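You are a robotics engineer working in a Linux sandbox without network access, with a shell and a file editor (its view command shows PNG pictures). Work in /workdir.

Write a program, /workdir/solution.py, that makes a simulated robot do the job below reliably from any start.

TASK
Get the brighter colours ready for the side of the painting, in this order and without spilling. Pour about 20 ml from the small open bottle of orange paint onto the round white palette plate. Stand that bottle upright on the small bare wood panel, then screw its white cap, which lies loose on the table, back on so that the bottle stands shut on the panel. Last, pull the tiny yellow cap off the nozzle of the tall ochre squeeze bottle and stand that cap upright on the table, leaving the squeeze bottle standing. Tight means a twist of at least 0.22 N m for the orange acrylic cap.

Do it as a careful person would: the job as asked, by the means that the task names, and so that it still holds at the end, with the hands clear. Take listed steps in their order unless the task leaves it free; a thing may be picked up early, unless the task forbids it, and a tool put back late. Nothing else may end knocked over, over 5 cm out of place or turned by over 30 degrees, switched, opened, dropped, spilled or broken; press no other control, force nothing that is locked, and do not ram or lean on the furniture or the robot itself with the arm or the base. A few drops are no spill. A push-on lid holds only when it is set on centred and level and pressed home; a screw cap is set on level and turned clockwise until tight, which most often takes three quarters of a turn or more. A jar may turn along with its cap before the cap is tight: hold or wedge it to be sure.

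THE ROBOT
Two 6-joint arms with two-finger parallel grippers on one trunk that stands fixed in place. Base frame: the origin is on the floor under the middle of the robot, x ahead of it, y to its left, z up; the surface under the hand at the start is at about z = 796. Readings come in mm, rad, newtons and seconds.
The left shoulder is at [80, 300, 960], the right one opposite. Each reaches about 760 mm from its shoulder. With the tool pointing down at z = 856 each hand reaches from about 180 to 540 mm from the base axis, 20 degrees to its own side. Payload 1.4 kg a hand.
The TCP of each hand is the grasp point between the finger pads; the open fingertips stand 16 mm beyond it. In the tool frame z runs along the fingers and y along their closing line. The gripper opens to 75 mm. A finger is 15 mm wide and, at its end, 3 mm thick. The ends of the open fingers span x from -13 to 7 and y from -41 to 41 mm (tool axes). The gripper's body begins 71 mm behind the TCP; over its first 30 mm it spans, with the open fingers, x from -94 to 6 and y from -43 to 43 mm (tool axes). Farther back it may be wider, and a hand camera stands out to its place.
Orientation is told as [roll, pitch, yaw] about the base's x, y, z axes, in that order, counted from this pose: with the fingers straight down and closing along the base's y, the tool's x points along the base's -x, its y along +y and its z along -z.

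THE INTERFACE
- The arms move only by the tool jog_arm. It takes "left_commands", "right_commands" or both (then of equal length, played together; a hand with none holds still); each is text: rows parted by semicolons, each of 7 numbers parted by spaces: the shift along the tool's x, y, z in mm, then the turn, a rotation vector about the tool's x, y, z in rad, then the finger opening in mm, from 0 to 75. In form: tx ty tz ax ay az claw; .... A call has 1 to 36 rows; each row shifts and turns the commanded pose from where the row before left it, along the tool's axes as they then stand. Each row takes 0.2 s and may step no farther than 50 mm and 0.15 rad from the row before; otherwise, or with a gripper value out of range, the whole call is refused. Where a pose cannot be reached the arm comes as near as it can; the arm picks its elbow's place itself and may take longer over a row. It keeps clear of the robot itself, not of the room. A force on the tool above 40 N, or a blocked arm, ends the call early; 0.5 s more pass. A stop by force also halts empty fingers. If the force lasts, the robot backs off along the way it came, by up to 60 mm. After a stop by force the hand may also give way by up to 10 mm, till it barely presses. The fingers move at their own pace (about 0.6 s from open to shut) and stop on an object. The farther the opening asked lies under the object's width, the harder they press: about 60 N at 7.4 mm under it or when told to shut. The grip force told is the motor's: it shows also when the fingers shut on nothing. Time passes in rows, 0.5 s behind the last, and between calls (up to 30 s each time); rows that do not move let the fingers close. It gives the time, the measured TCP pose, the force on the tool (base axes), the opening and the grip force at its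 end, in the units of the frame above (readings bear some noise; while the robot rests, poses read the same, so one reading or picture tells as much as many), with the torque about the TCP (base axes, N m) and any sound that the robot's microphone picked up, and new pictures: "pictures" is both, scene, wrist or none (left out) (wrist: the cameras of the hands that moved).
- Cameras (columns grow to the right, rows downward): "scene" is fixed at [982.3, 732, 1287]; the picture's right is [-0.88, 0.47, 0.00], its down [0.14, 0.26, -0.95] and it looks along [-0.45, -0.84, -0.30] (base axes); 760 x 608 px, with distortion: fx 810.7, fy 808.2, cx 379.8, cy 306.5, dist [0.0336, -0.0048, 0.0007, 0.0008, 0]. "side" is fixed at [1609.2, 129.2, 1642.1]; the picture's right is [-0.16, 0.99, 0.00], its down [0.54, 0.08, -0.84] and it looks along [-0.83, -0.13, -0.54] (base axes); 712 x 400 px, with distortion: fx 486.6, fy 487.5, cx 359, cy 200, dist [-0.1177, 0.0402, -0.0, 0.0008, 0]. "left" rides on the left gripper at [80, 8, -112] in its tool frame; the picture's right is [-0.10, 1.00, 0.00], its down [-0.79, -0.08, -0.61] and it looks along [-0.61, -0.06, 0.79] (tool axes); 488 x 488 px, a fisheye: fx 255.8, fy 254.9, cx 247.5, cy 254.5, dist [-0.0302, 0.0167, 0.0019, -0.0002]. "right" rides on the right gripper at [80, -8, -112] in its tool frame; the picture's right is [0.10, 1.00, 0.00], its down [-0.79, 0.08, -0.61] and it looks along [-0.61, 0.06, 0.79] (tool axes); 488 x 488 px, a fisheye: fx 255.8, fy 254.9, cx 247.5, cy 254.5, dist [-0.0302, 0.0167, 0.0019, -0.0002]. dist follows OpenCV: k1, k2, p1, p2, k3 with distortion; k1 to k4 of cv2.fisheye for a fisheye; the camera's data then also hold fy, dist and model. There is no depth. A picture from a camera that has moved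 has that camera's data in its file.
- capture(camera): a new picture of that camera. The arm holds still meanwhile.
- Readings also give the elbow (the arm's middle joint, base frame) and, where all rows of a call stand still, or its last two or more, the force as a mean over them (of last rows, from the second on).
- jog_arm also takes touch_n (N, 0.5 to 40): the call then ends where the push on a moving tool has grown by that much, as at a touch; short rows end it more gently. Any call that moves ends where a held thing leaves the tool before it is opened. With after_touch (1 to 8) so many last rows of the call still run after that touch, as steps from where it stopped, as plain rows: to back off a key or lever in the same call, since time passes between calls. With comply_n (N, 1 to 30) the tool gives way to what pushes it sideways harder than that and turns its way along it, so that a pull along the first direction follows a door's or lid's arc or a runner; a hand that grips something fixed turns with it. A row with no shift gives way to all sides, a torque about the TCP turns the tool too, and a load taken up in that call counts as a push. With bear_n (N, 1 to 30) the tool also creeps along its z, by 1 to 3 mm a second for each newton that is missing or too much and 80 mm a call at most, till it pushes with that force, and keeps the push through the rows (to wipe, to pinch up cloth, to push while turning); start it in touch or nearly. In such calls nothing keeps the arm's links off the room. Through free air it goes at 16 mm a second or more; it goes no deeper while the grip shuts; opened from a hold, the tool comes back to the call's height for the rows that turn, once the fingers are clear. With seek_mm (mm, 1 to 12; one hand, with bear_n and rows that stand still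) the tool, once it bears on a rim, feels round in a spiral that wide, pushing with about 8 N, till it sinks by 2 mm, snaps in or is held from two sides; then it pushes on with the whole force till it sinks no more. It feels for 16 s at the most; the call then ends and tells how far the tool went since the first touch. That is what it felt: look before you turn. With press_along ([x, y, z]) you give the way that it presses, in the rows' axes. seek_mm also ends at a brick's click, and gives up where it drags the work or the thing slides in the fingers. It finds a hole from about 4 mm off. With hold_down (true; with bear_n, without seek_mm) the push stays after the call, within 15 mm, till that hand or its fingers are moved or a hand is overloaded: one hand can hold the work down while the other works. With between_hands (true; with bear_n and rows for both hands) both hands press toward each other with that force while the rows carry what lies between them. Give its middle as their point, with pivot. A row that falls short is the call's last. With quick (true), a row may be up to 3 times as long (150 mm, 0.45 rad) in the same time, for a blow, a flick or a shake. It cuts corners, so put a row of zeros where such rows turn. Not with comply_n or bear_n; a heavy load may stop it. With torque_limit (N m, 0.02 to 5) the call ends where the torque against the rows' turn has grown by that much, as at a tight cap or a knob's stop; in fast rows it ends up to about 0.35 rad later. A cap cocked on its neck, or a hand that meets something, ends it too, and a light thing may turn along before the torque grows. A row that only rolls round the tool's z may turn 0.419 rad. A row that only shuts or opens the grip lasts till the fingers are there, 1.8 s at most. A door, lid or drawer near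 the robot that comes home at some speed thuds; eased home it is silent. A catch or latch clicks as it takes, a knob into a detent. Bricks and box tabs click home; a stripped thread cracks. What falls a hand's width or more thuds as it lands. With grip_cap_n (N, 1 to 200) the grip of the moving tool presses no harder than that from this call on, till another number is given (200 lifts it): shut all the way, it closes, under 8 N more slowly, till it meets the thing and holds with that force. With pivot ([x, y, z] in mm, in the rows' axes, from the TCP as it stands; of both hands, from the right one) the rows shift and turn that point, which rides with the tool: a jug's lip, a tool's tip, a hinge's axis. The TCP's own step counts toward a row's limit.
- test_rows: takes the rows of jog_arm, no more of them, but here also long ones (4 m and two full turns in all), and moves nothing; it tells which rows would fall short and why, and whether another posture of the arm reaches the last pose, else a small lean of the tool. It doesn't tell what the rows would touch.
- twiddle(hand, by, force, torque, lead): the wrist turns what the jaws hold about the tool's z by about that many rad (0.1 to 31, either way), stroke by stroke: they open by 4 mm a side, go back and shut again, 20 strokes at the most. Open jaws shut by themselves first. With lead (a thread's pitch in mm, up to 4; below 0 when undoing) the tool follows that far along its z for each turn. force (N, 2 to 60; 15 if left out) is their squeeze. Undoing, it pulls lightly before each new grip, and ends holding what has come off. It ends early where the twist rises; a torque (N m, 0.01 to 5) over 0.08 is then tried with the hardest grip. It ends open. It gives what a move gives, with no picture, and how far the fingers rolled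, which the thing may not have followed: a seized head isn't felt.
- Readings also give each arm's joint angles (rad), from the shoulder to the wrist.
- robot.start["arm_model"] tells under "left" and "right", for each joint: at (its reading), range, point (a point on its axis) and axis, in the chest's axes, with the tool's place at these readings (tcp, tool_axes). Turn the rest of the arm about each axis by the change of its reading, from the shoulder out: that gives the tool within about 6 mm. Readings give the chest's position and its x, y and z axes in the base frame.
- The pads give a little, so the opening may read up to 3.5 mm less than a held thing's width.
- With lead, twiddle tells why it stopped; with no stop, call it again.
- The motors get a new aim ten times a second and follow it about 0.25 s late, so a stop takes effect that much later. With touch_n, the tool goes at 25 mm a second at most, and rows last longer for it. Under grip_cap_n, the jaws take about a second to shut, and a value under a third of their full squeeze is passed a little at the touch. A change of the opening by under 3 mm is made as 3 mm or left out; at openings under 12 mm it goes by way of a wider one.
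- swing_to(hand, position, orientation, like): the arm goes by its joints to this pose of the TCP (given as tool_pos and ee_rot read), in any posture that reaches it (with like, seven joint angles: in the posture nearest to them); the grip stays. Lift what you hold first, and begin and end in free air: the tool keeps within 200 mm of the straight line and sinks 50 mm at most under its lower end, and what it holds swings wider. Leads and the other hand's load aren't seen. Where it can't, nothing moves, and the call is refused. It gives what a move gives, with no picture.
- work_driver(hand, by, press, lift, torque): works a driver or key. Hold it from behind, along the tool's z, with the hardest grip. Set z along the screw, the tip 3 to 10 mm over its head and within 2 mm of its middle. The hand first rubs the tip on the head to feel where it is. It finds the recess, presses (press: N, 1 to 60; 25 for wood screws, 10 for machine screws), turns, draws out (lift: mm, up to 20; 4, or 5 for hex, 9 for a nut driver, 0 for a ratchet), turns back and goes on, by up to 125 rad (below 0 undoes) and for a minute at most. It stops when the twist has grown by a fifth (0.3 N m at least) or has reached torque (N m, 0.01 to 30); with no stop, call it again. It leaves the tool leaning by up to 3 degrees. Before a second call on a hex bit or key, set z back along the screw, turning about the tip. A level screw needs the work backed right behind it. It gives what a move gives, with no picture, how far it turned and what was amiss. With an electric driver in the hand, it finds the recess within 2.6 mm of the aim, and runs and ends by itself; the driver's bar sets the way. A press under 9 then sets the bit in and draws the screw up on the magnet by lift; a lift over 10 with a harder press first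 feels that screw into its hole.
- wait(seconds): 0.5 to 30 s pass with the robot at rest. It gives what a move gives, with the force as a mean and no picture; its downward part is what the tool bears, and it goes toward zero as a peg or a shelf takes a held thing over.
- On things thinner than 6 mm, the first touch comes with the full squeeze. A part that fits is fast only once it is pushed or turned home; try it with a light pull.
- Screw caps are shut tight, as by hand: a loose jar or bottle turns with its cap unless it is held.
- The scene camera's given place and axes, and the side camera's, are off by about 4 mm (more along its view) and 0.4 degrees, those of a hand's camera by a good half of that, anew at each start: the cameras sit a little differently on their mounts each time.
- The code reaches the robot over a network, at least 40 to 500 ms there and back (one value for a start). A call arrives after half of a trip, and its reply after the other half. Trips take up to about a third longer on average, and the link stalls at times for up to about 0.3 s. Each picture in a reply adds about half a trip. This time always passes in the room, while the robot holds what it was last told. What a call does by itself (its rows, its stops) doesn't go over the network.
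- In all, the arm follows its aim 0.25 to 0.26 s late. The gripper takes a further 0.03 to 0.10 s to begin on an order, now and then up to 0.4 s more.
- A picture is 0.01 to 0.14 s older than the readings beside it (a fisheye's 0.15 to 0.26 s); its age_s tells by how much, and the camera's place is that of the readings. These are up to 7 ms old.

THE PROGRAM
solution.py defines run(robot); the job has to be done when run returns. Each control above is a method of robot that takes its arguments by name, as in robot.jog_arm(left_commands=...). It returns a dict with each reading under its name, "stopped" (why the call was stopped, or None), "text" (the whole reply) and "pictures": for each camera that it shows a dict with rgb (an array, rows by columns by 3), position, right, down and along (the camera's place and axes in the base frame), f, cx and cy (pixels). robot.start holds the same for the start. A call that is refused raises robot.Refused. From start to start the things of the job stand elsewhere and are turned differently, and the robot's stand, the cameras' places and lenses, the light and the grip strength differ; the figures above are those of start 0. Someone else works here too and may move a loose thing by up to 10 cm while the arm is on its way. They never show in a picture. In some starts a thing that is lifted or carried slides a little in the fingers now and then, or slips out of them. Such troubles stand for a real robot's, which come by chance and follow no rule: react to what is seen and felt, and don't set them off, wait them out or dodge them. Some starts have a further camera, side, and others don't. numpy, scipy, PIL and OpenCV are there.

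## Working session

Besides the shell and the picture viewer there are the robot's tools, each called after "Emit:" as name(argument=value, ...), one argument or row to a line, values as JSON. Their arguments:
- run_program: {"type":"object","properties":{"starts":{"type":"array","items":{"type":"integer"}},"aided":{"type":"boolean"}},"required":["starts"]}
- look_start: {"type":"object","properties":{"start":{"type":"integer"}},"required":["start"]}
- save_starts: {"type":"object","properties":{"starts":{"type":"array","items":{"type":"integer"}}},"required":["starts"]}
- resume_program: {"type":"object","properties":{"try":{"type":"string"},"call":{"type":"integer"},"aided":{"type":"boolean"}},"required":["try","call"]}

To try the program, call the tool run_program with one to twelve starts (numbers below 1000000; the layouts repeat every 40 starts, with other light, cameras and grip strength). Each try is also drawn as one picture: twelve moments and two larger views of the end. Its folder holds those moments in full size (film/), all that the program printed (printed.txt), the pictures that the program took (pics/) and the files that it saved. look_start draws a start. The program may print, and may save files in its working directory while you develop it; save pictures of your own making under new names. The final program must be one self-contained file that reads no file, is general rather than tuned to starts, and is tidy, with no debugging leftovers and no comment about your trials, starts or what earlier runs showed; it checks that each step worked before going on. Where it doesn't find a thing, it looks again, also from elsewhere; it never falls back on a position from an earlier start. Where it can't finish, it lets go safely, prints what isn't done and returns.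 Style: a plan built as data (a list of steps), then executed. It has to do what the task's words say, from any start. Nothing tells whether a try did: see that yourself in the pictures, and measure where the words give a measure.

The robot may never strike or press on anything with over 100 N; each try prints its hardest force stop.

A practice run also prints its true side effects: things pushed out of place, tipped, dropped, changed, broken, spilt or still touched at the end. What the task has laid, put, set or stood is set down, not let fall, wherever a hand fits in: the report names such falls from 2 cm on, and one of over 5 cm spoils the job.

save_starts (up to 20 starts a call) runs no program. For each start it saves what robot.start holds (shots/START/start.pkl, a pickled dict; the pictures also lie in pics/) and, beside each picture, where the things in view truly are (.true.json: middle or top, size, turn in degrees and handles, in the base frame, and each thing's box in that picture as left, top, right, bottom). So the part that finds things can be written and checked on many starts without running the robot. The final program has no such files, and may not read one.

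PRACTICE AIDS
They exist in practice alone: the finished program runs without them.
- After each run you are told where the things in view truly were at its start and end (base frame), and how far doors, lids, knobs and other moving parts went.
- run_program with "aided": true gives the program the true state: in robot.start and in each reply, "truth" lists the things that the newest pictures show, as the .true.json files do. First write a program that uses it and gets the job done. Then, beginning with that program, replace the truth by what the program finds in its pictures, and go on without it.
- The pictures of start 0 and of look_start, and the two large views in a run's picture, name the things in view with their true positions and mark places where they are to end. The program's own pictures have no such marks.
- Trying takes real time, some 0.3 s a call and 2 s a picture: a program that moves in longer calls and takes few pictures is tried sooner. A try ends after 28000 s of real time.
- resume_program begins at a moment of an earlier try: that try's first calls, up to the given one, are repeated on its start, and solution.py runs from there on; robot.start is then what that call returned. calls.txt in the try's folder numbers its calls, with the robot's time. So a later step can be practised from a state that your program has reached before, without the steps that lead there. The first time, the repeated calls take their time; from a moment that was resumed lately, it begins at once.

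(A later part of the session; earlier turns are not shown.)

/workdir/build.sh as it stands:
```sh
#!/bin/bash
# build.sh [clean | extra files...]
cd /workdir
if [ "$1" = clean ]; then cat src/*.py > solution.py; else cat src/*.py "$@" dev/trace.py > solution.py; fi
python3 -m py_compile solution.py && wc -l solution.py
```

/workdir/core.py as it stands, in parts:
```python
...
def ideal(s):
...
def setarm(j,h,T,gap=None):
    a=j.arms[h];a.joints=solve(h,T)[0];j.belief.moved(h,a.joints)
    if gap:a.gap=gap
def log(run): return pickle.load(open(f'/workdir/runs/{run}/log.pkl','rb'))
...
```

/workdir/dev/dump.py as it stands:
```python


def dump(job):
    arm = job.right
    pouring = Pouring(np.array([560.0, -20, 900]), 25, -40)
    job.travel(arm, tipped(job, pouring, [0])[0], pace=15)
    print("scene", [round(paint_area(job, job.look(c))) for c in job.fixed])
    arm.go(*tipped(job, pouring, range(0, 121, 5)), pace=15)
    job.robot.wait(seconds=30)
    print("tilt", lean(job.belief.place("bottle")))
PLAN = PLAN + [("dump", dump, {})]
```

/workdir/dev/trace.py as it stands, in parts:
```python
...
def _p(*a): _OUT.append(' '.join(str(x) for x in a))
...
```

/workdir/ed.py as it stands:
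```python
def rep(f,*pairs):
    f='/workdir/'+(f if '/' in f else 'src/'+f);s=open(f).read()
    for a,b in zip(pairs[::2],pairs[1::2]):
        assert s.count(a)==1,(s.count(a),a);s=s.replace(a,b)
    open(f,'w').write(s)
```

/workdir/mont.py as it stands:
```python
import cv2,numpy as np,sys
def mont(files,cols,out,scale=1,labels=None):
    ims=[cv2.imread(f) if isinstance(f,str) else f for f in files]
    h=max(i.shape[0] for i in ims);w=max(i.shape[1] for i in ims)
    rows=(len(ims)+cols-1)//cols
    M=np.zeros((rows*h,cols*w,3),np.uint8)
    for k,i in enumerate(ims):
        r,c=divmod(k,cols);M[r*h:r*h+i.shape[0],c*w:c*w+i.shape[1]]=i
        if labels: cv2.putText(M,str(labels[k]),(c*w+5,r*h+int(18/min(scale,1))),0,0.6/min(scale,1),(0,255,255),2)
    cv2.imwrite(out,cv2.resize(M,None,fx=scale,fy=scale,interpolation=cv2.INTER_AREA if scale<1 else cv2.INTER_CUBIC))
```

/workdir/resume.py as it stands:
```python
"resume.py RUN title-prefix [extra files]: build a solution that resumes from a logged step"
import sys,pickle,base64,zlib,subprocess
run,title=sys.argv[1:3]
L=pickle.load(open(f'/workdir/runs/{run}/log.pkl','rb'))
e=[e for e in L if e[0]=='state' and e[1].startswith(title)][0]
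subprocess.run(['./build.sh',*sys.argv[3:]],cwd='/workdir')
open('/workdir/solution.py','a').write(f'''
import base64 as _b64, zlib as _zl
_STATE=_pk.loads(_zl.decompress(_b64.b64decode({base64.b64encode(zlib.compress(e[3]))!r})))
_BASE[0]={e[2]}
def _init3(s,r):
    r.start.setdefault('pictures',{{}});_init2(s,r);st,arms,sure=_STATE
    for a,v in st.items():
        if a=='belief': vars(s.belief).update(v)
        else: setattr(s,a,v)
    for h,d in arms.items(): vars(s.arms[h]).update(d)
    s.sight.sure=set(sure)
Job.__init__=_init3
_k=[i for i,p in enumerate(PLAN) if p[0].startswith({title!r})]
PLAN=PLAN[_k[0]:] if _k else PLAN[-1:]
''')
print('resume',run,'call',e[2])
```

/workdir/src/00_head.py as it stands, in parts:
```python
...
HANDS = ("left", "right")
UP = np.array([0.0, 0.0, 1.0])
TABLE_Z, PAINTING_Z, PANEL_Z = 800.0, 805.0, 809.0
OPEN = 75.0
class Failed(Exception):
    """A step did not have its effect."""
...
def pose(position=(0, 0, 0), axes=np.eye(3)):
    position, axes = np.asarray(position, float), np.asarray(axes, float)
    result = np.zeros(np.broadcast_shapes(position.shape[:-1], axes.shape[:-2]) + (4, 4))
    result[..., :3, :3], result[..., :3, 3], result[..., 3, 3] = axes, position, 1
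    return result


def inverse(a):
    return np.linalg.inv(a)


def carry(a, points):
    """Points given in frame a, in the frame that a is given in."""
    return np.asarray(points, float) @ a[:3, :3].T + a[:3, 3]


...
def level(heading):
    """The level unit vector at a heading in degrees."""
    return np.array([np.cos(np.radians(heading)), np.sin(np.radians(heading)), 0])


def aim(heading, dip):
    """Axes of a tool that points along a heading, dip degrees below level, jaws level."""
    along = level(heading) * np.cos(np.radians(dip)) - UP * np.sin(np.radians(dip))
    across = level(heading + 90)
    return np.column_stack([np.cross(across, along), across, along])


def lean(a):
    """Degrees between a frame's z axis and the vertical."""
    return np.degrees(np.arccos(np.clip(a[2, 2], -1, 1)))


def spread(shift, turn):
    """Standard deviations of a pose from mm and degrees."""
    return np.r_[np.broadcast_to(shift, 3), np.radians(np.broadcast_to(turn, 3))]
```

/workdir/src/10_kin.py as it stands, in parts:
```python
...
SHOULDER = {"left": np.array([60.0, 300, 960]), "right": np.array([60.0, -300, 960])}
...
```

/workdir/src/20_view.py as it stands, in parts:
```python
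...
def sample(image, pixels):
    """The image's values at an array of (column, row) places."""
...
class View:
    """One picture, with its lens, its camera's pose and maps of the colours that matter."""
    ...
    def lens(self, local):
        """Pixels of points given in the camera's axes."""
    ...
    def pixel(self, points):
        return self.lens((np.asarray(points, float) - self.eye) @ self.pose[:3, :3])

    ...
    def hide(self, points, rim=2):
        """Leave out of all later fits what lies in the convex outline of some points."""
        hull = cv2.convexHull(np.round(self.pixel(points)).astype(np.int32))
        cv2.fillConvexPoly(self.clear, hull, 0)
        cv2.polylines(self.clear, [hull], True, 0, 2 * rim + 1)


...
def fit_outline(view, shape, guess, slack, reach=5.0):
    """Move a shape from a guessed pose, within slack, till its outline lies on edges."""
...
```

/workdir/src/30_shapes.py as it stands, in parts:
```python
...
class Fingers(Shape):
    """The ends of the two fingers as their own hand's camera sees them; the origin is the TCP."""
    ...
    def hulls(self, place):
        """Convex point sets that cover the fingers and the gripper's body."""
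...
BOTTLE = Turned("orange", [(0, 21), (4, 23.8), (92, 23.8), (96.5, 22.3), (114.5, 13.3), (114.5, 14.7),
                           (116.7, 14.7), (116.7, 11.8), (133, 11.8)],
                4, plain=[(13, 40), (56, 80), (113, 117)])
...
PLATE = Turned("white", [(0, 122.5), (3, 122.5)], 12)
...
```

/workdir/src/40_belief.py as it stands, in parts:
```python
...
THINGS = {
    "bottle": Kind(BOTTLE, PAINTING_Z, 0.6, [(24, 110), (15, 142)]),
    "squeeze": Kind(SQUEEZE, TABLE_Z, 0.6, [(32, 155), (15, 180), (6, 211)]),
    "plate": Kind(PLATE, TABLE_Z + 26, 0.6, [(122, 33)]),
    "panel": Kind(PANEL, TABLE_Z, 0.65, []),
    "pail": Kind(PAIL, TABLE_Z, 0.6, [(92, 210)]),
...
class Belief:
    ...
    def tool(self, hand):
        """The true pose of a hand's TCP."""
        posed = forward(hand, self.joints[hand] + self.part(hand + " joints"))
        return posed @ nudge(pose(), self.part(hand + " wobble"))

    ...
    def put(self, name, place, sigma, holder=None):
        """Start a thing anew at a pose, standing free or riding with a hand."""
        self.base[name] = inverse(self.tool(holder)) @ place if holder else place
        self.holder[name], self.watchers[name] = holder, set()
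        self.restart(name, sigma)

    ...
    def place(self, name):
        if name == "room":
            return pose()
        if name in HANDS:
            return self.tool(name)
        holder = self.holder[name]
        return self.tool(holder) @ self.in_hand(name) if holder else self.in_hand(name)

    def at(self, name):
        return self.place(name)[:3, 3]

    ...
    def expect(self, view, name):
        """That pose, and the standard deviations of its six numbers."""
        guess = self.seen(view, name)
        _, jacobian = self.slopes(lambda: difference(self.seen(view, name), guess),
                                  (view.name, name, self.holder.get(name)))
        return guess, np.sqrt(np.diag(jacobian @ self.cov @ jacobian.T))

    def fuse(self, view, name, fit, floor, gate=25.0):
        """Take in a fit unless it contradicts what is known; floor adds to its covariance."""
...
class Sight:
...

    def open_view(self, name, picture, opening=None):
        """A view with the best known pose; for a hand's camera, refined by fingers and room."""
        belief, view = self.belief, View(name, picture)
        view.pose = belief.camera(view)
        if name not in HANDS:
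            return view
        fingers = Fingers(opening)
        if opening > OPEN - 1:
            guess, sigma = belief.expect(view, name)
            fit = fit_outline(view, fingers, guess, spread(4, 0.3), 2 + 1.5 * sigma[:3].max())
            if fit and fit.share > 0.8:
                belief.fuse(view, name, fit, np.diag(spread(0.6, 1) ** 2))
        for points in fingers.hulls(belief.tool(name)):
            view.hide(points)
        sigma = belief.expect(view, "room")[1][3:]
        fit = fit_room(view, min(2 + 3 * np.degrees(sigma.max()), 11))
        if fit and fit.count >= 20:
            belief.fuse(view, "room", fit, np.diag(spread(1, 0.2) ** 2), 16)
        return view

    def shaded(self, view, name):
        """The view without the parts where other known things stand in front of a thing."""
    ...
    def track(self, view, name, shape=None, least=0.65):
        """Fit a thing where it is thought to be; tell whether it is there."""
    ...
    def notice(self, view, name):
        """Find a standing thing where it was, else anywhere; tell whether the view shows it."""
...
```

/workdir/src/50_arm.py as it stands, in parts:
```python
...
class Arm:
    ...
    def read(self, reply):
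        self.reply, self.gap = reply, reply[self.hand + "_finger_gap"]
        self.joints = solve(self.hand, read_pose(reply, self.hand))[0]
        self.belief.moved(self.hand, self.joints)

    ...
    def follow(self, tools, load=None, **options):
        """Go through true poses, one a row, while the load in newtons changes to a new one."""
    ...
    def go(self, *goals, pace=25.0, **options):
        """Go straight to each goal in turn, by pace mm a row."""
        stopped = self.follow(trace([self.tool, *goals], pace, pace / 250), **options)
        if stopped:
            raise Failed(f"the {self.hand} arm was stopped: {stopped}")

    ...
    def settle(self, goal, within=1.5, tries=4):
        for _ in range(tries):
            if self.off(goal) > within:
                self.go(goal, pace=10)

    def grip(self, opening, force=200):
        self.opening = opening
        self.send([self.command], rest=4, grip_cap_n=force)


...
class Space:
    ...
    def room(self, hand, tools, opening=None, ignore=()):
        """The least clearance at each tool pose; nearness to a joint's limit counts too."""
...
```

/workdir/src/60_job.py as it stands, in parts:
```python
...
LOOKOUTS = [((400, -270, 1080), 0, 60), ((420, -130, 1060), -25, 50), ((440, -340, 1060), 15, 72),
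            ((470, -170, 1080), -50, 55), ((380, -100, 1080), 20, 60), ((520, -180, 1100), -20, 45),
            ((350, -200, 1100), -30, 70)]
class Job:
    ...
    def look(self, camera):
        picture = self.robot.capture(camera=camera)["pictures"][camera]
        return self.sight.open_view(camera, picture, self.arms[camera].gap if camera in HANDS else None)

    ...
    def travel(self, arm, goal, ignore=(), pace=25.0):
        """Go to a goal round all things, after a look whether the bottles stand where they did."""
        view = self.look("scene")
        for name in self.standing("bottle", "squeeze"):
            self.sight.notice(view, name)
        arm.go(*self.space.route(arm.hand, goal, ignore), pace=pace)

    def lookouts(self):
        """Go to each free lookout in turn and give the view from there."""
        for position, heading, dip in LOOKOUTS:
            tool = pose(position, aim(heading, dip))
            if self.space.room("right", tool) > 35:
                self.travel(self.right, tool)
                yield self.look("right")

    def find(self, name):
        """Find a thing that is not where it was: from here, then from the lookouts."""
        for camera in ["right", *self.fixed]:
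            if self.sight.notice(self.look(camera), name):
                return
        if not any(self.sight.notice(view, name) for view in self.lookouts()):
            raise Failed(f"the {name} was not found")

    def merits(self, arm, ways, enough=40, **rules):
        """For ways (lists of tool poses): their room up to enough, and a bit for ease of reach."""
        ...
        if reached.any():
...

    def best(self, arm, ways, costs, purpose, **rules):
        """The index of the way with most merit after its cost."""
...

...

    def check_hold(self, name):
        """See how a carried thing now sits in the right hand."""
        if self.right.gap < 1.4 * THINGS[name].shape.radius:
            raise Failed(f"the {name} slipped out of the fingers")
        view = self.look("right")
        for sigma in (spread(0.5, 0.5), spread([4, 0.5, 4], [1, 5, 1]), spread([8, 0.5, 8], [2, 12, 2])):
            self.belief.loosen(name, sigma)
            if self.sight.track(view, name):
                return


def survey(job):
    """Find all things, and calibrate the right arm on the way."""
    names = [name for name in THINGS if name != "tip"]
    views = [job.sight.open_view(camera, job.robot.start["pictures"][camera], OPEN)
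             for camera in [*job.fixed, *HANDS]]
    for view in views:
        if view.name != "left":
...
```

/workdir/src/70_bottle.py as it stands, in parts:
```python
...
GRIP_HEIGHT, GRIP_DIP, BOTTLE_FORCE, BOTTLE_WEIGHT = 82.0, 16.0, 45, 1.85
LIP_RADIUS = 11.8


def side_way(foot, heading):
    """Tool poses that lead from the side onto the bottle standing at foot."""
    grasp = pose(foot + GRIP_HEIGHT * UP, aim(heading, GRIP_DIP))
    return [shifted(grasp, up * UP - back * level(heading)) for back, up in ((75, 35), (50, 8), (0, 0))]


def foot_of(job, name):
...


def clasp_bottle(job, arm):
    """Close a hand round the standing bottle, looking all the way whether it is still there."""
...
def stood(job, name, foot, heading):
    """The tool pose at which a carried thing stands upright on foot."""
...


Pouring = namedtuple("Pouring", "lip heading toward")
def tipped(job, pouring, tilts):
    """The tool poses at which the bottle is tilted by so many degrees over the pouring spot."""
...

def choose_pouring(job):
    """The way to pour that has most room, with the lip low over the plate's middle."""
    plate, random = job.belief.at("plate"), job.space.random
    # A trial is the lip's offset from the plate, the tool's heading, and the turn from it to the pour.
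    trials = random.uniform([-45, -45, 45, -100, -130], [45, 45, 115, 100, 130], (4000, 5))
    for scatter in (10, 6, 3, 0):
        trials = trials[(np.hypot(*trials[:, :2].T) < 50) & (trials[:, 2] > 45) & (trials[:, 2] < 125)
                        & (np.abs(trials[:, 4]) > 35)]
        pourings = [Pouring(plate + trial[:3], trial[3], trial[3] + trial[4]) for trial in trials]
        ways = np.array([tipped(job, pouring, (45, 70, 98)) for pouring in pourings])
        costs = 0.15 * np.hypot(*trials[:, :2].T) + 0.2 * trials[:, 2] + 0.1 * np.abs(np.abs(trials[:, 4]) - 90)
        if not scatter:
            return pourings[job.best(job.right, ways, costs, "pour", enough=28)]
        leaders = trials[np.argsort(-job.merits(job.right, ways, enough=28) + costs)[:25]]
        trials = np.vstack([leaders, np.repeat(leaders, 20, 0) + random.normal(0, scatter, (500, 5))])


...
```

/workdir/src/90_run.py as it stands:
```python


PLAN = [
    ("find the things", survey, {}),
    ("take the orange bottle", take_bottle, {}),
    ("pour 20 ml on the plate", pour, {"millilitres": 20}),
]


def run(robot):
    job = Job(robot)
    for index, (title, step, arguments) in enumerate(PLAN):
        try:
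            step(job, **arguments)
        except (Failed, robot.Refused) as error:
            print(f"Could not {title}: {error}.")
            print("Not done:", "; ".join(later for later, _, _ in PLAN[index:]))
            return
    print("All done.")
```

```bash
cd /workdir
python3 - <<'E'
from core import *
def hull(o):
    m=cv2.morphologyEx((o>.5).astype(np.uint8),cv2.MORPH_OPEN,np.ones((7,7)))
    cs=cv2.findContours(m,cv2.RETR_EXTERNAL,cv2.CHAIN_APPROX_NONE)[0]
    return max([cv2.contourArea(cv2.convexHull(c)) for c in cs],default=0)
for run,ml in zip('010_start1 010_start6 010_start12 010_start19'.split(),(17,22,18,18)):
    P=[e for e in log(run) if e[0]=='puddle']
    for dz in (5,):
        a=np.array([hull(e[4])*(1-dz/(e[7][2]+19))**2 for e in P[-10:]])
        print(run,ml,a.round(),(a[[5,6,8,9]]/ml).round(),[e[3] for e in P[-10:-4]])
E
```

```text
010_start1 17 [   0.  317. 1216. 2021. 2668. 4071. 4117. 3142. 4097. 2390.] [239. 242. 241. 141.] [55.2, 56.2, 57.2, 58.2, 59.1, 60.9]
010_start6 22 [   0.  393. 1548. 2444. 3549. 4825. 4914. 1901. 4910. 4714.] [219. 223. 223. 214.] [74.1, 75.6, 77.0, 78.4, 79.9, 82.1]
010_start12 18 [   0.  936.  999. 1850. 2845. 3811. 4008.  617. 3789. 3993.] [212. 223. 210. 222.] [62.6, 64.3, 65.3, 66.6, 67.7, 69.7]
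010_start19 18 [   0.    0. 1171. 2340. 3020. 4245. 4191. 2906. 4173. 4308.] [236. 233. 232. 239.] [74.3, 75.6, 76.9, 78.3, 79.6, 81.6]
```

```bash
cd /workdir && python3 - <<'E'
s=open('src/70_bottle.py').read();s=s[:s.index('def choose_pouring')]
s+='''def in_sight(job, view, tools, spots):
    """For each tool pose, the share of a puddle's rim round its spot that the camera would see."""
    cameras = tools @ inverse(job.right.tool) @ view.pose
    rims = spots[:, None] + 48 * np.array([level(heading) for heading in range(0, 360, 30)])
    return sample(view.clear, view.lens((rims - cameras[:, None, :3, 3]) @ cameras[:, :3, :3])).mean(1)


def choose_pouring(job):
    """The way to pour that has most room, with the lip low over the plate and the puddle in sight."""
    plate, random = job.belief.at("plate"), job.space.random
    view = job.check_hold("bottle")
    view.hide(BOTTLE.hull(job.belief.place("bottle")))
    # A trial is the lip's offset from the plate, the tool's heading, and the turn from it to the pour.
    trials = random.uniform([-45, -45, 45, -100, -130], [45, 45, 115, 100, 130], (4000, 5))
    for scatter in (10, 6, 3, 0):
        trials = trials[(np.hypot(*trials[:, :2].T) < 50) & (trials[:, 2] > 45) & (trials[:, 2] < 125)
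                        & (np.abs(trials[:, 4]) > 35)]
        pourings = [Pouring(plate + trial[:3], trial[3], trial[3] + trial[4]) for trial in trials]
        ways = np.array([tipped(job, pouring, (45, 75, 98)) for pouring in pourings])
        spots = plate + trials[:, :3] * [1, 1, 0] - PUDDLE_DEPTH * UP
        costs = (0.15 * np.hypot(*trials[:, :2].T) + 0.2 * trials[:, 2]
                 + 0.1 * np.abs(np.abs(trials[:, 4]) - 90) - 40 * in_sight(job, view, ways[:, 1], spots) + 40)
        if not scatter:
            return pourings[job.best(job.right, ways, costs, "pour", enough=28)]
        leaders = trials[np.argsort(-job.merits(job.right, ways, enough=28) + costs)[:25]]
        trials = np.vstack([leaders, np.repeat(leaders, 20, 0) + random.normal(0, scatter, (500, 5))])


def paint_on_plate(job, view):
    """Millilitres of orange paint on the plate, from the area of its puddle; None if the plate is gone."""
    view, plate = job.sight.shaded(view, "plate"), job.belief.place("plate")
    rim = fit_outline(view, PLATE, plate, spread(4, 1), 4)
    if not rim or rim.share < 0.5:
        return None
    steps = np.arange(-100.0, 101)
    offsets = np.stack(np.meshgrid(steps, steps, [-PUDDLE_DEPTH]), -1)[:, :, 0]
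    orange = sample(view.like["orange"] * view.clear, view.pixel(plate[:3, 3] + offsets)) > 0.5
    orange &= np.linalg.norm(offsets[..., :2], axis=-1) < 98
    orange = cv2.morphologyEx(orange.astype(np.uint8), cv2.MORPH_OPEN, np.ones((7, 7)))
    outlines = cv2.findContours(orange, cv2.RETR_EXTERNAL, cv2.CHAIN_APPROX_NONE)[0]
    return sum(cv2.contourArea(cv2.convexHull(outline)) for outline in outlines) / AREA_PER_ML


def lean_over_plate(job):
    """Bring the bottle over the plate and tilt it to short of pouring; give the way to pour."""
    arm = job.right
    for _ in range(4):
        job.find("plate")
        pouring, plate = choose_pouring(job), job.belief.at("plate")
        job.travel(arm, tipped(job, pouring, [0])[0], pace=15)
        for tilts in ((10, 20, 30), (40, SAFE_TILT)):
            arm.go(*tipped(job, pouring, tilts), pace=15)
            there = job.sight.notice(job.check_hold("bottle"), "plate")
            if not there or np.linalg.norm(job.belief.at("plate") - plate) > 20:
                arm.go(*tipped(job, pouring, range(tilts[-1] - 10, -1, -10)), pace=15)
                break
        else:
            arm.settle(tipped(job, pouring, [SAFE_TILT])[0], 4)
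            return pouring
    raise Failed("the plate was not under the bottle")


def trickle(job, pouring, tilt, millilitres):
    """Tilt on by small steps till the puddle, with what is still to run, is full; give the last tilt."""
    arm, poured, rate, then = job.right, None, 0.0, 0.0
    for _ in range(90):
        arm.follow(tipped(job, pouring, [tilt]), pictures="wrist")
        now = arm.reply["time"]
        seen = paint_on_plate(job, job.sight.plain_view("right", arm.reply["pictures"]["right"], arm.gap))
        if seen is None or not job.holds("bottle") or tilt > LAST_TILT:
            break
        rate = 0 if poured is None else max(seen - poured, 0) / (now - then)
        missing = millilitres - seen - RUN_ON * rate
        if missing < rate * (now - then) / 2:
            break
        poured, then = seen, now
        tilt += 2 if seen < 0.3 else float(np.clip(0.4 + 0.3 * (np.clip(missing / 5, 0.8, 2.5) - rate), 0, 1))
    arm.go(*tipped(job, pouring, [tilt - 6, tilt - 12]), pace=15)
    return tilt


def pour(job, millilitres):
    """Pour while the hand's camera measures the puddle, and top it up if it is short."""
    arm, poured, tilt = job.right, None, SAFE_TILT
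    for _ in range(4):
        if poured is None:
            pouring = lean_over_plate(job)
        tilt = trickle(job, pouring, max(tilt - 3, SAFE_TILT), millilitres)
        job.robot.wait(seconds=1.5)
        poured = paint_on_plate(job, job.check_hold("bottle"))
        enough = poured is not None and poured > 0.88 * millilitres
        if enough or poured is None:
            arm.go(*tipped(job, pouring, np.linspace(tilt - 20, 0, 7)), pace=15)
        if enough:
            print(f"About {poured:.0f} ml of paint lie on the plate.")
            return
    raise Failed("too little paint came out")


def choose_stand(job):
    """Where on the panel to stand the bottle, as an offset from its middle, and the tool's heading."""
    top = job.belief.at("panel") * [1, 1, 0] + PANEL_Z * UP
    offsets = [np.zeros(3)] + [reach * level(heading) for reach in (12, 24) for heading in range(0, 360, 45)]
    trials = [(offset, heading) for offset in offsets for heading in range(-60, 101, 10)]
    ways = [[stood(job, "bottle", top + offset - back * level(heading), heading) for back in (0, 30, 60)]
            for offset, heading in trials]
    spots = top + np.array([offset for offset, _ in trials])
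    stretch = np.linalg.norm((spots - SHOULDER["left"])[:, :2], axis=1)
    crowding = 150 - np.linalg.norm((spots - job.belief.at("squeeze"))[:, :2], axis=1)
    costs = (0.2 * np.linalg.norm(spots - top, axis=1) + 0.5 * np.maximum(stretch - 670, 0)
             + 0.3 * np.maximum(crowding, 0))
    return trials[job.best(job.right, ways, costs, "stand the bottle on the panel", ignore=("table",))]


def stand_bottle(job):
    arm, belief = job.right, job.belief

    def over_spot(height):
        return stood(job, "bottle", belief.at("panel") * [1, 1, 0] + offset + (PANEL_Z + height) * UP, heading)

    for _ in range(4):
        job.find("panel")
        (offset, heading), panel = choose_stand(job), belief.at("panel")
        job.travel(arm, over_spot(50), pace=15)
        job.check_hold("bottle")
        if job.is_there("panel", panel):
            break
    else:
        raise Failed("the panel was not under the bottle")
    arm.go(over_spot(12), pace=10)
    job.check_hold("bottle")
    arm.settle(over_spot(10), 2)
    arm.go(over_spot(0), pace=4)
    for depth in (2, 8, 14):
        arm.follow([over_spot(-depth)] * 3, load=0)
        if foot_of(job, "bottle")[2] > PANEL_Z - depth - 5:
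            break
    job.release(arm, "bottle", PANEL_Z, OPEN)
    arm.go(*side_way(foot_of(job, "bottle"), heading)[1::-1], pace=12)
    if not job.sight.notice(job.look("right"), "bottle"):
        job.find("bottle")
    if np.abs(carry(inverse(belief.place("panel")), belief.at("bottle"))[:2]).max() > 45:
        raise Failed("the bottle does not stand on the panel")
'''
open('src/70_bottle.py','w').write(s)
from ed import rep
rep('70_bottle.py','LIP_RADIUS = 11.8\n','''LIP_RADIUS = 11.8
SAFE_TILT, LAST_TILT = 50, 100      # degrees
PUDDLE_DEPTH = 14.0                 # from the plate's rim down to the paint's surface
AREA_PER_ML = 230.0                 # the paint spreads till it is a good 4 mm deep
RUN_ON = 1.7                        # seconds for which it still runs after a picture
''')
rep('40_belief.py','''    def open_view(self, name, picture, opening=None):
        """A view with the best known pose; for a hand's camera, refined by fingers and room."""
        belief, view = self.belief, View(name, picture)
        view.pose = belief.camera(view)
        if name not in HANDS:
            return view
        fingers = Fingers(opening)
        if opening > OPEN - 1:
            guess, sigma = belief.expect(view, name)
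            fit = fit_outline(view, fingers, guess, spread(4, 0.3), 2 + 1.5 * sigma[:3].max())
            if fit and fit.share > 0.8:
                belief.fuse(view, name, fit, np.diag(spread(0.6, 1) ** 2))
        for points in fingers.hulls(belief.tool(name)):
            view.hide(points)
''','''    def plain_view(self, name, picture, opening=None):
        """A view with the best known pose, and without the camera's own hand."""
        view = View(name, picture)
        view.pose = self.belief.camera(view)
        if name in HANDS:
            for points in Fingers(opening).hulls(self.belief.tool(name)):
                view.hide(points)
        return view

    def open_view(self, name, picture, opening=None):
        """A view whose pose, for a hand's camera, is first refined by the fingers and the room."""
        belief, view = self.belief, self.plain_view(name, picture, opening)
        if name not in HANDS:
            return view
        if opening > OPEN - 1:
            guess, sigma = belief.expect(view, name)
            fit = fit_outline(view, Fingers(opening), guess, spread(4, 0.3), 2 + 1.5 * sigma[:3].max())
            if fit and fit.share > 0.8:
                belief.fuse(view, name, fit, np.diag(spread(0.6, 1) ** 2))
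''')
rep('60_job.py','''    def find(self, name):
        """Find a thing that is not where it was: from here, then from the lookouts."""
        for camera in ["right", *self.fixed]:
''','''    def is_there(self, name, position):
        """Whether one of the cameras sees a thing at about this position."""
        seen = any(self.sight.notice(self.look(camera), name) for camera in ["right", *self.fixed])
        return seen and np.linalg.norm(self.belief.at(name) - position) < 15

    def find(self, name):
        """Make sure where a thing is: from here, else from the lookouts."""
        for camera in ["right", *self.fixed]:
''','''    def check_hold(self, name):
        """See how a carried thing now sits in the right hand."""
        if self.right.gap < 1.4 * THINGS[name].shape.radius:
''','''    def holds(self, name):
        return self.right.gap > 1.3 * THINGS[name].shape.radius

    def check_hold(self, name):
        """See how a carried thing now sits in the right hand; give the view."""
        if not self.holds(name):
''','''            if self.sight.track(view, name):
                return
''','''            if self.sight.track(view, name):
                break
        return view

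    def release(self, arm, name, floor, opening):
        """Open the fingers round a thing that stands at height floor."""
        arm.grip(opening, 20)
        middle = self.belief.at(name) * [1, 1, 0] + (floor + THINGS[name].shape.height / 2) * UP
        self.belief.put(name, pose(middle), spread([4, 4, 1.5], 0.3))
''')
rep('90_run.py','''{"millilitres": 20}),
''','''{"millilitres": 20}),
    ("stand the bottle on the panel", stand_bottle, {}),
    ("hold the bottle with the left hand", hold_bottle, {}),
''')
open('src/70_bottle.py','a').write('''

def hold_bottle(job):
    """Steady the bottle with the left hand, once the right hand has made way."""
    next(job.lookouts())
    clasp_bottle(job, job.left)
''')
E
cat >> dev/trace.py <<'E'
_pop=paint_on_plate
def paint_on_plate(job,view):
    r=_pop(job,view);_p('   paint',r and round(r,1),'lean %.1f'%lean(job.belief.place('bottle')));return r
E
./build.sh; python3 - <<'E'
from core import *
for s in range(40):
    j=ideal(s);f=foot_of(j,'bottle');T=side_way(f,20)[-1];setarm(j,'right',T,47);j.belief.put('bottle',j.belief.place('bottle'),spread(1,1),'right')
    o,h=choose_stand(j);spot=j.belief.at('panel')*[1,1,0]+o+PANEL_Z*UP
    r=j.space.room('right',stood(j,'bottle',spot,h),ignore=('table',))
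    j.belief.put('bottle',pose(spot+66.5*UP),spread(1,1));setarm(j,'right',pose(LOOKOUTS[0][0],aim(*LOOKOUTS[0][1:])),75)
    H=np.arange(-100,101,5);m=j.merits(j.left,np.array([side_way(spot,h) for h in H]),opening=OPEN,ignore=('table','bottle'))
    print(s,spot[:2].round(),o[:2].round(),h,round(r),'left',H[m.argmax()],m.max().round(),'sq',np.linalg.norm((spot-j.belief.at('squeeze'))[:2]).round())
E
```

```text
1489 solution.py
0 [ 417. -190.] [-12.   0.] 60 68 left -60 47.0 sq 142.0
1 [ 465. -189.] [0. 0.] -40 81 left -100 47.0 sq 158.0
2 [ 428. -235.] [-12.   0.] -50 82 left -100 47.0 sq 151.0
3 [ 440. -235.] [0. 0.] 50 55 left -100 47.0 sq 162.0
4 [ 432. -177.] [-8.  8.] 60 55 left -60 47.0 sq 146.0
5 [ 491. -226.] [-17.  17.] 40 88 left -90 47.0 sq 167.0
6 [ 409. -275.] [-17.  17.] 60 76 left -100 46.0 sq 182.0
7 [ 440. -185.] [0. 0.] -40 76 left -55 47.0 sq 161.0
8 [ 457. -183.] [0. 0.] -40 76 left -100 47.0 sq 168.0
9 [ 527. -181.] [ 0. 24.] -30 86 left -90 48.0 sq 151.0
10 [ 473. -218.] [-17.  17.] 50 71 left -95 47.0 sq 144.0
11 [ 472. -194.] [0. 0.] -30 71 left -100 47.0 sq 149.0
12 [ 480. -185.] [0. 0.] 50 76 left -95 47.0 sq 158.0
13 [ 471. -227.] [0. 0.] -50 93 left -95 47.0 sq 158.0
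14 [ 446. -201.] [0. 0.] -40 68 left -100 47.0 sq 170.0
15 [ 507. -209.] [-17.  17.] -30 91 left -90 48.0 sq 205.0
16 [ 490. -185.] [0. 0.] -30 84 left -95 47.0 sq 143.0
17 [ 466. -185.] [-24.   0.] 50 83 left -100 47.0 sq 153.0
18 [ 473. -186.] [0. 0.] 50 82 left -100 48.0 sq 194.0
19 [ 504. -188.] [0. 0.] -30 81 left -95 48.0 sq 168.0
20 [ 490. -211.] [ 0. 24.] 50 73 left -95 48.0 sq 222.0
21 [ 459. -174.] [0. 0.] 50 52 left -100 47.0 sq 163.0
22 [ 499. -224.] [-17.  17.] -30 89 left -90 47.0 sq 204.0
23 [ 490. -185.] [0. 0.] -30 84 left -100 48.0 sq 202.0
24 [ 550. -194.] [ 0. 24.] -50 64 left -80 47.0 sq 173.0
25 [ 428. -185.] [-12.   0.] 60 57 left -60 47.0 sq 144.0
26 [ 451. -186.] [0. 0.] 50 56 left -100 47.0 sq 157.0
27 [ 434. -244.] [0. 0.] -50 76 left -100 47.0 sq 160.0
28 [ 459. -217.] [0. 0.] -40 53 left -100 47.0 sq 144.0
29 [ 473. -218.] [-17.  17.] 50 77 left -95 47.0 sq 147.0
30 [ 500. -212.] [-17.  17.] -30 91 left -90 47.0 sq 173.0
31 [ 507. -195.] [-8.  8.] -30 75 left -95 48.0 sq 164.0
32 [ 468. -200.] [-12.   0.] 50 74 left -90 47.0 sq 150.0
33 [ 423. -268.] [-17.  17.] -50 73 left -95 45.0 sq 139.0
34 [ 467. -235.] [0. 0.] -50 85 left -95 47.0 sq 158.0
35 [ 424. -246.] [-12.   0.] -50 76 left -95 46.0 sq 151.0
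36 [ 553. -159.] [-17.  17.] -20 88 left -85 48.0 sq 188.0
37 [ 473. -218.] [-17.  17.] 50 79 left -90 47.0 sq 148.0
38 [ 510. -196.] [-17.  17.] 40 70 left -90 48.0 sq 178.0
39 [ 466. -235.] [-24.   0.] 50 75 left -85 46.0 sq 144.0
```

Emit:
run_program(
  starts=[0,24,33],
  aided=true,
)

```text
start 0: the program ran to its end; ended at 154 s after 131 calls; force stops 0; side effects: orange acrylic is still touched; picture: runs/012_start0/film.png
truly, at the start (base frame, mm): orange acrylic bottle middle [470.0, -20.0, 871.0], turned -90.0 degrees; palette plate middle [750.0, -152.0, 816.0], turned -90.0 degrees; bare wood panel middle [429.0, -190.0, 804.0], turned -93.0 degrees; yellow paint squeeze bottle middle [557.0, -169.0, 903.0], turned 179.0 degrees; orange acrylic cap middle [450.0, -310.0, 808.0], turned -90.0 degrees; green flat brush middle [402.0, 407.0, 810.0], turned 28.0 degrees; nozzle cap middle [557.0, -169.0, 1005.0], turned 179.0 degrees; taped painting middle [620.0, 208.0, 802.0], turned -92.0 degrees; paper towel roll middle [641.0, -363.0, 939.0], turned -90.0 degrees; roll's loose sheet middle [639.0, -398.0, 940.0], its own corners [[682.0, -357.0, 801.0], [586.0, -388.0, 800.0], [577.0, -379.0, 1076.0], [676.0, -346.0, 1078.0]], 7% lying open; black pencil middle [555.0, 538.0, 804.0], turned 4.0 degrees; red tube plug middle [496.0, 596.0, 810.0], turned 12.0 degrees; clear brush guard middle [567.0, 582.0, 806.0], turned 13.0 degrees; gesso jar lid middle [438.0, 638.0, 829.0], turned -90.0 degrees; gesso jar middle [438.0, 638.0, 816.0], turned -90.0 degrees; brown pointed brush middle [573.0, 614.0, 808.0], turned -168.0 degrees
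truly, at the end (base frame, mm): orange acrylic bottle middle [407.0, -188.0, 876.0], turned -79.0 degrees; palette plate middle [750.0, -152.0, 816.0], turned -90.0 degrees; bare wood panel middle [429.0, -190.0, 804.0], turned -93.0 degrees; yellow paint squeeze bottle middle [557.0, -169.0, 903.0], turned 179.0 degrees; orange acrylic cap middle [450.0, -310.0, 808.0], turned -90.0 degrees; nozzle cap middle [557.0, -169.0, 1005.0], turned 178.0 degrees; paper towel roll middle [641.0, -363.0, 939.0], turned -90.0 degrees; roll's loose sheet middle [639.0, -398.0, 940.0], its own corners [[682.0, -357.0, 801.0], [586.0, -388.0, 800.0], [577.0, -379.0, 1076.0], [676.0, -346.0, 1078.0]], 7% lying open; black flat brush middle [772.0, -401.0, 902.0], turned 87.0 degrees; water pail middle [800.0, -348.0, 856.0], turned -90.0 degrees; wide wash brush middle [795.0, -405.0, 901.0], turned 80.0 degrees
truly, parts that move: pail's wire loop turns from 0 (shut) to 85 (open) degrees: -0 at the start, -0 to -0 on the way, -0 at the end; teal spray bottle trigger turns from 0 (shut) to 18 (open) degrees: -0 at the start, -0 to -0 on the way, -0 at the end
About 42 ml of paint lie on the plate.
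All done.

start 24: the program ran to its end; ended at 130 s after 98 calls; force stops 0; side effects: orange acrylic is still touched; picture: runs/012_start24/film.png
truly, at the start (base frame, mm): orange acrylic bottle middle [730.0, -95.0, 871.0], turned 59.0 degrees; palette plate middle [598.0, -500.0, 816.0], turned -180.0 degrees; bare wood panel middle [550.0, -218.0, 804.0], turned 13.0 degrees; yellow paint squeeze bottle middle [488.0, -355.0, 903.0], turned 180.0 degrees; orange acrylic cap middle [440.0, -200.0, 808.0], turned -180.0 degrees; paper towel roll middle [387.0, -391.0, 939.0], turned 180.0 degrees; roll's loose sheet middle [352.0, -389.0, 940.0], its own corners [[393.0, -432.0, 801.0], [362.0, -336.0, 800.0], [369.0, -326.0, 1076.0], [404.0, -426.0, 1078.0]], 7% lying open; nozzle cap middle [488.0, -355.0, 1005.0], turned 180.0 degrees; black flat brush middle [349.0, -522.0, 902.0], turned -3.0 degrees; wide wash brush middle [345.0, -545.0, 901.0], turned -10.0 degrees; water pail middle [402.0, -550.0, 856.0], turned 180.0 degrees; pail's wire loop middle [407.0, -645.0, 898.0], turned to -0.0 degrees (shut 0.0, open 85.0)
truly, at the end (base frame, mm): orange acrylic bottle middle [556.0, -199.0, 876.0], turned 31.0 degrees; palette plate middle [598.0, -500.0, 816.0], turned -180.0 degrees; bare wood panel middle [550.0, -218.0, 804.0], turned 13.0 degrees; yellow paint squeeze bottle middle [488.0, -355.0, 903.0], turned 180.0 degrees; orange acrylic cap middle [440.0, -200.0, 808.0], turned -180.0 degrees; nozzle cap middle [488.0, -355.0, 1005.0], turned 180.0 degrees; paper towel roll middle [387.0, -391.0, 939.0], turned 180.0 degrees; roll's loose sheet middle [352.0, -389.0, 940.0], its own corners [[393.0, -432.0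, 801.0], [362.0, -336.0, 800.0], [369.0, -326.0, 1076.0], [404.0, -426.0, 1078.0]], 7% lying open; black flat brush middle [349.0, -522.0, 902.0], turned -3.0 degrees; water pail middle [402.0, -550.0, 856.0], turned 180.0 degrees; wide wash brush middle [345.0, -545.0, 901.0], turned -10.0 degrees; taped painting middle [958.0, -370.0, 802.0], turned 178.0 degrees
truly, parts that move: pail's wire loop turns from 0 (shut) to 85 (open) degrees: -0 at the start, -0 to -0 on the way, -0 at the end; teal spray bottle trigger turns from 0 (shut) to 18 (open) degrees: -0 at the start, -0 to -0 on the way, -0 at the end
About 21 ml of paint lie on the plate.
All done.

start 33: the program ran to its end; ended at 130 s after 105 calls; force stops 0; side effects: ochre bottle tipped; ochre bottle was pushed out of place; picture: runs/012_start33/film.png
truly, at the start (base frame, mm): orange acrylic bottle middle [369.0, -116.0, 871.0], turned 157.0 degrees; palette plate middle [750.0, -252.0, 816.0], turned -90.0 degrees; bare wood panel middle [440.0, -285.0, 804.0], turned 0.0 degrees; yellow paint squeeze bottle middle [560.0, -289.0, 903.0], turned 65.0 degrees; green flat brush middle [402.0, 307.0, 810.0], turned 28.0 degrees; orange acrylic cap middle [450.0, -410.0, 808.0], turned -90.0 degrees; nozzle cap middle [560.0, -289.0, 1005.0], turned 65.0 degrees; black pencil middle [555.0, 438.0, 804.0], turned 4.0 degrees; red tube plug middle [496.0, 496.0, 810.0], turned 12.0 degrees; gesso jar lid middle [438.0, 538.0, 829.0], turned -90.0 degrees; gesso jar middle [438.0, 538.0, 816.0], turned -90.0 degrees; clear brush guard middle [567.0, 482.0, 806.0], turned 13.0 degrees; brown pointed brush middle [573.0, 514.0, 808.0], turned -168.0 degrees; clear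 brush tube middle [571.0, 513.0, 810.0], turned 12.0 degrees; pink eraser middle [525.0, 554.0, 806.0], turned -76.0 degrees; paper towel roll middle [641.0, -463.0, 939.0], turned -90.0 degrees
truly, at the end (base frame, mm): orange acrylic bottle middle [420.0, -263.0, 875.0], turned 22.0 degrees; palette plate middle [750.0, -252.0, 816.0], turned -90.0 degrees; bare wood panel middle [440.0, -285.0, 804.0], turned 0.0 degrees; yellow paint squeeze bottle middle [436.0, -360.0, 840.0], turned 108.0 degrees; nozzle cap middle [339.0, -390.0, 840.0], turned 108.0 degrees; orange acrylic cap middle [450.0, -410.0, 808.0], turned -90.0 degrees; paper towel roll middle [641.0, -463.0, 939.0], turned -90.0 degrees; roll's loose sheet middle [639.0, -498.0, 940.0], its own corners [[682.0, -457.0, 801.0], [586.0, -488.0, 800.0], [577.0, -479.0, 1076.0], [676.0, -446.0, 1078.0]], 7% lying open; taped painting middle [620.0, 108.0, 802.0], turned -92.0 degrees
truly, parts that move: pail's wire loop turns from 0 (shut) to 85 (open) degrees: -0 at the start, -0 to -0 on the way, -0 at the end
About 20 ml of paint lie on the plate.
  failed: hold the bottle with the left hand - the fingers did not close on the bottle (call 105)
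Could not hold the bottle with the left hand: the fingers did not close on the bottle.
Not done: hold the bottle with the left hand
```

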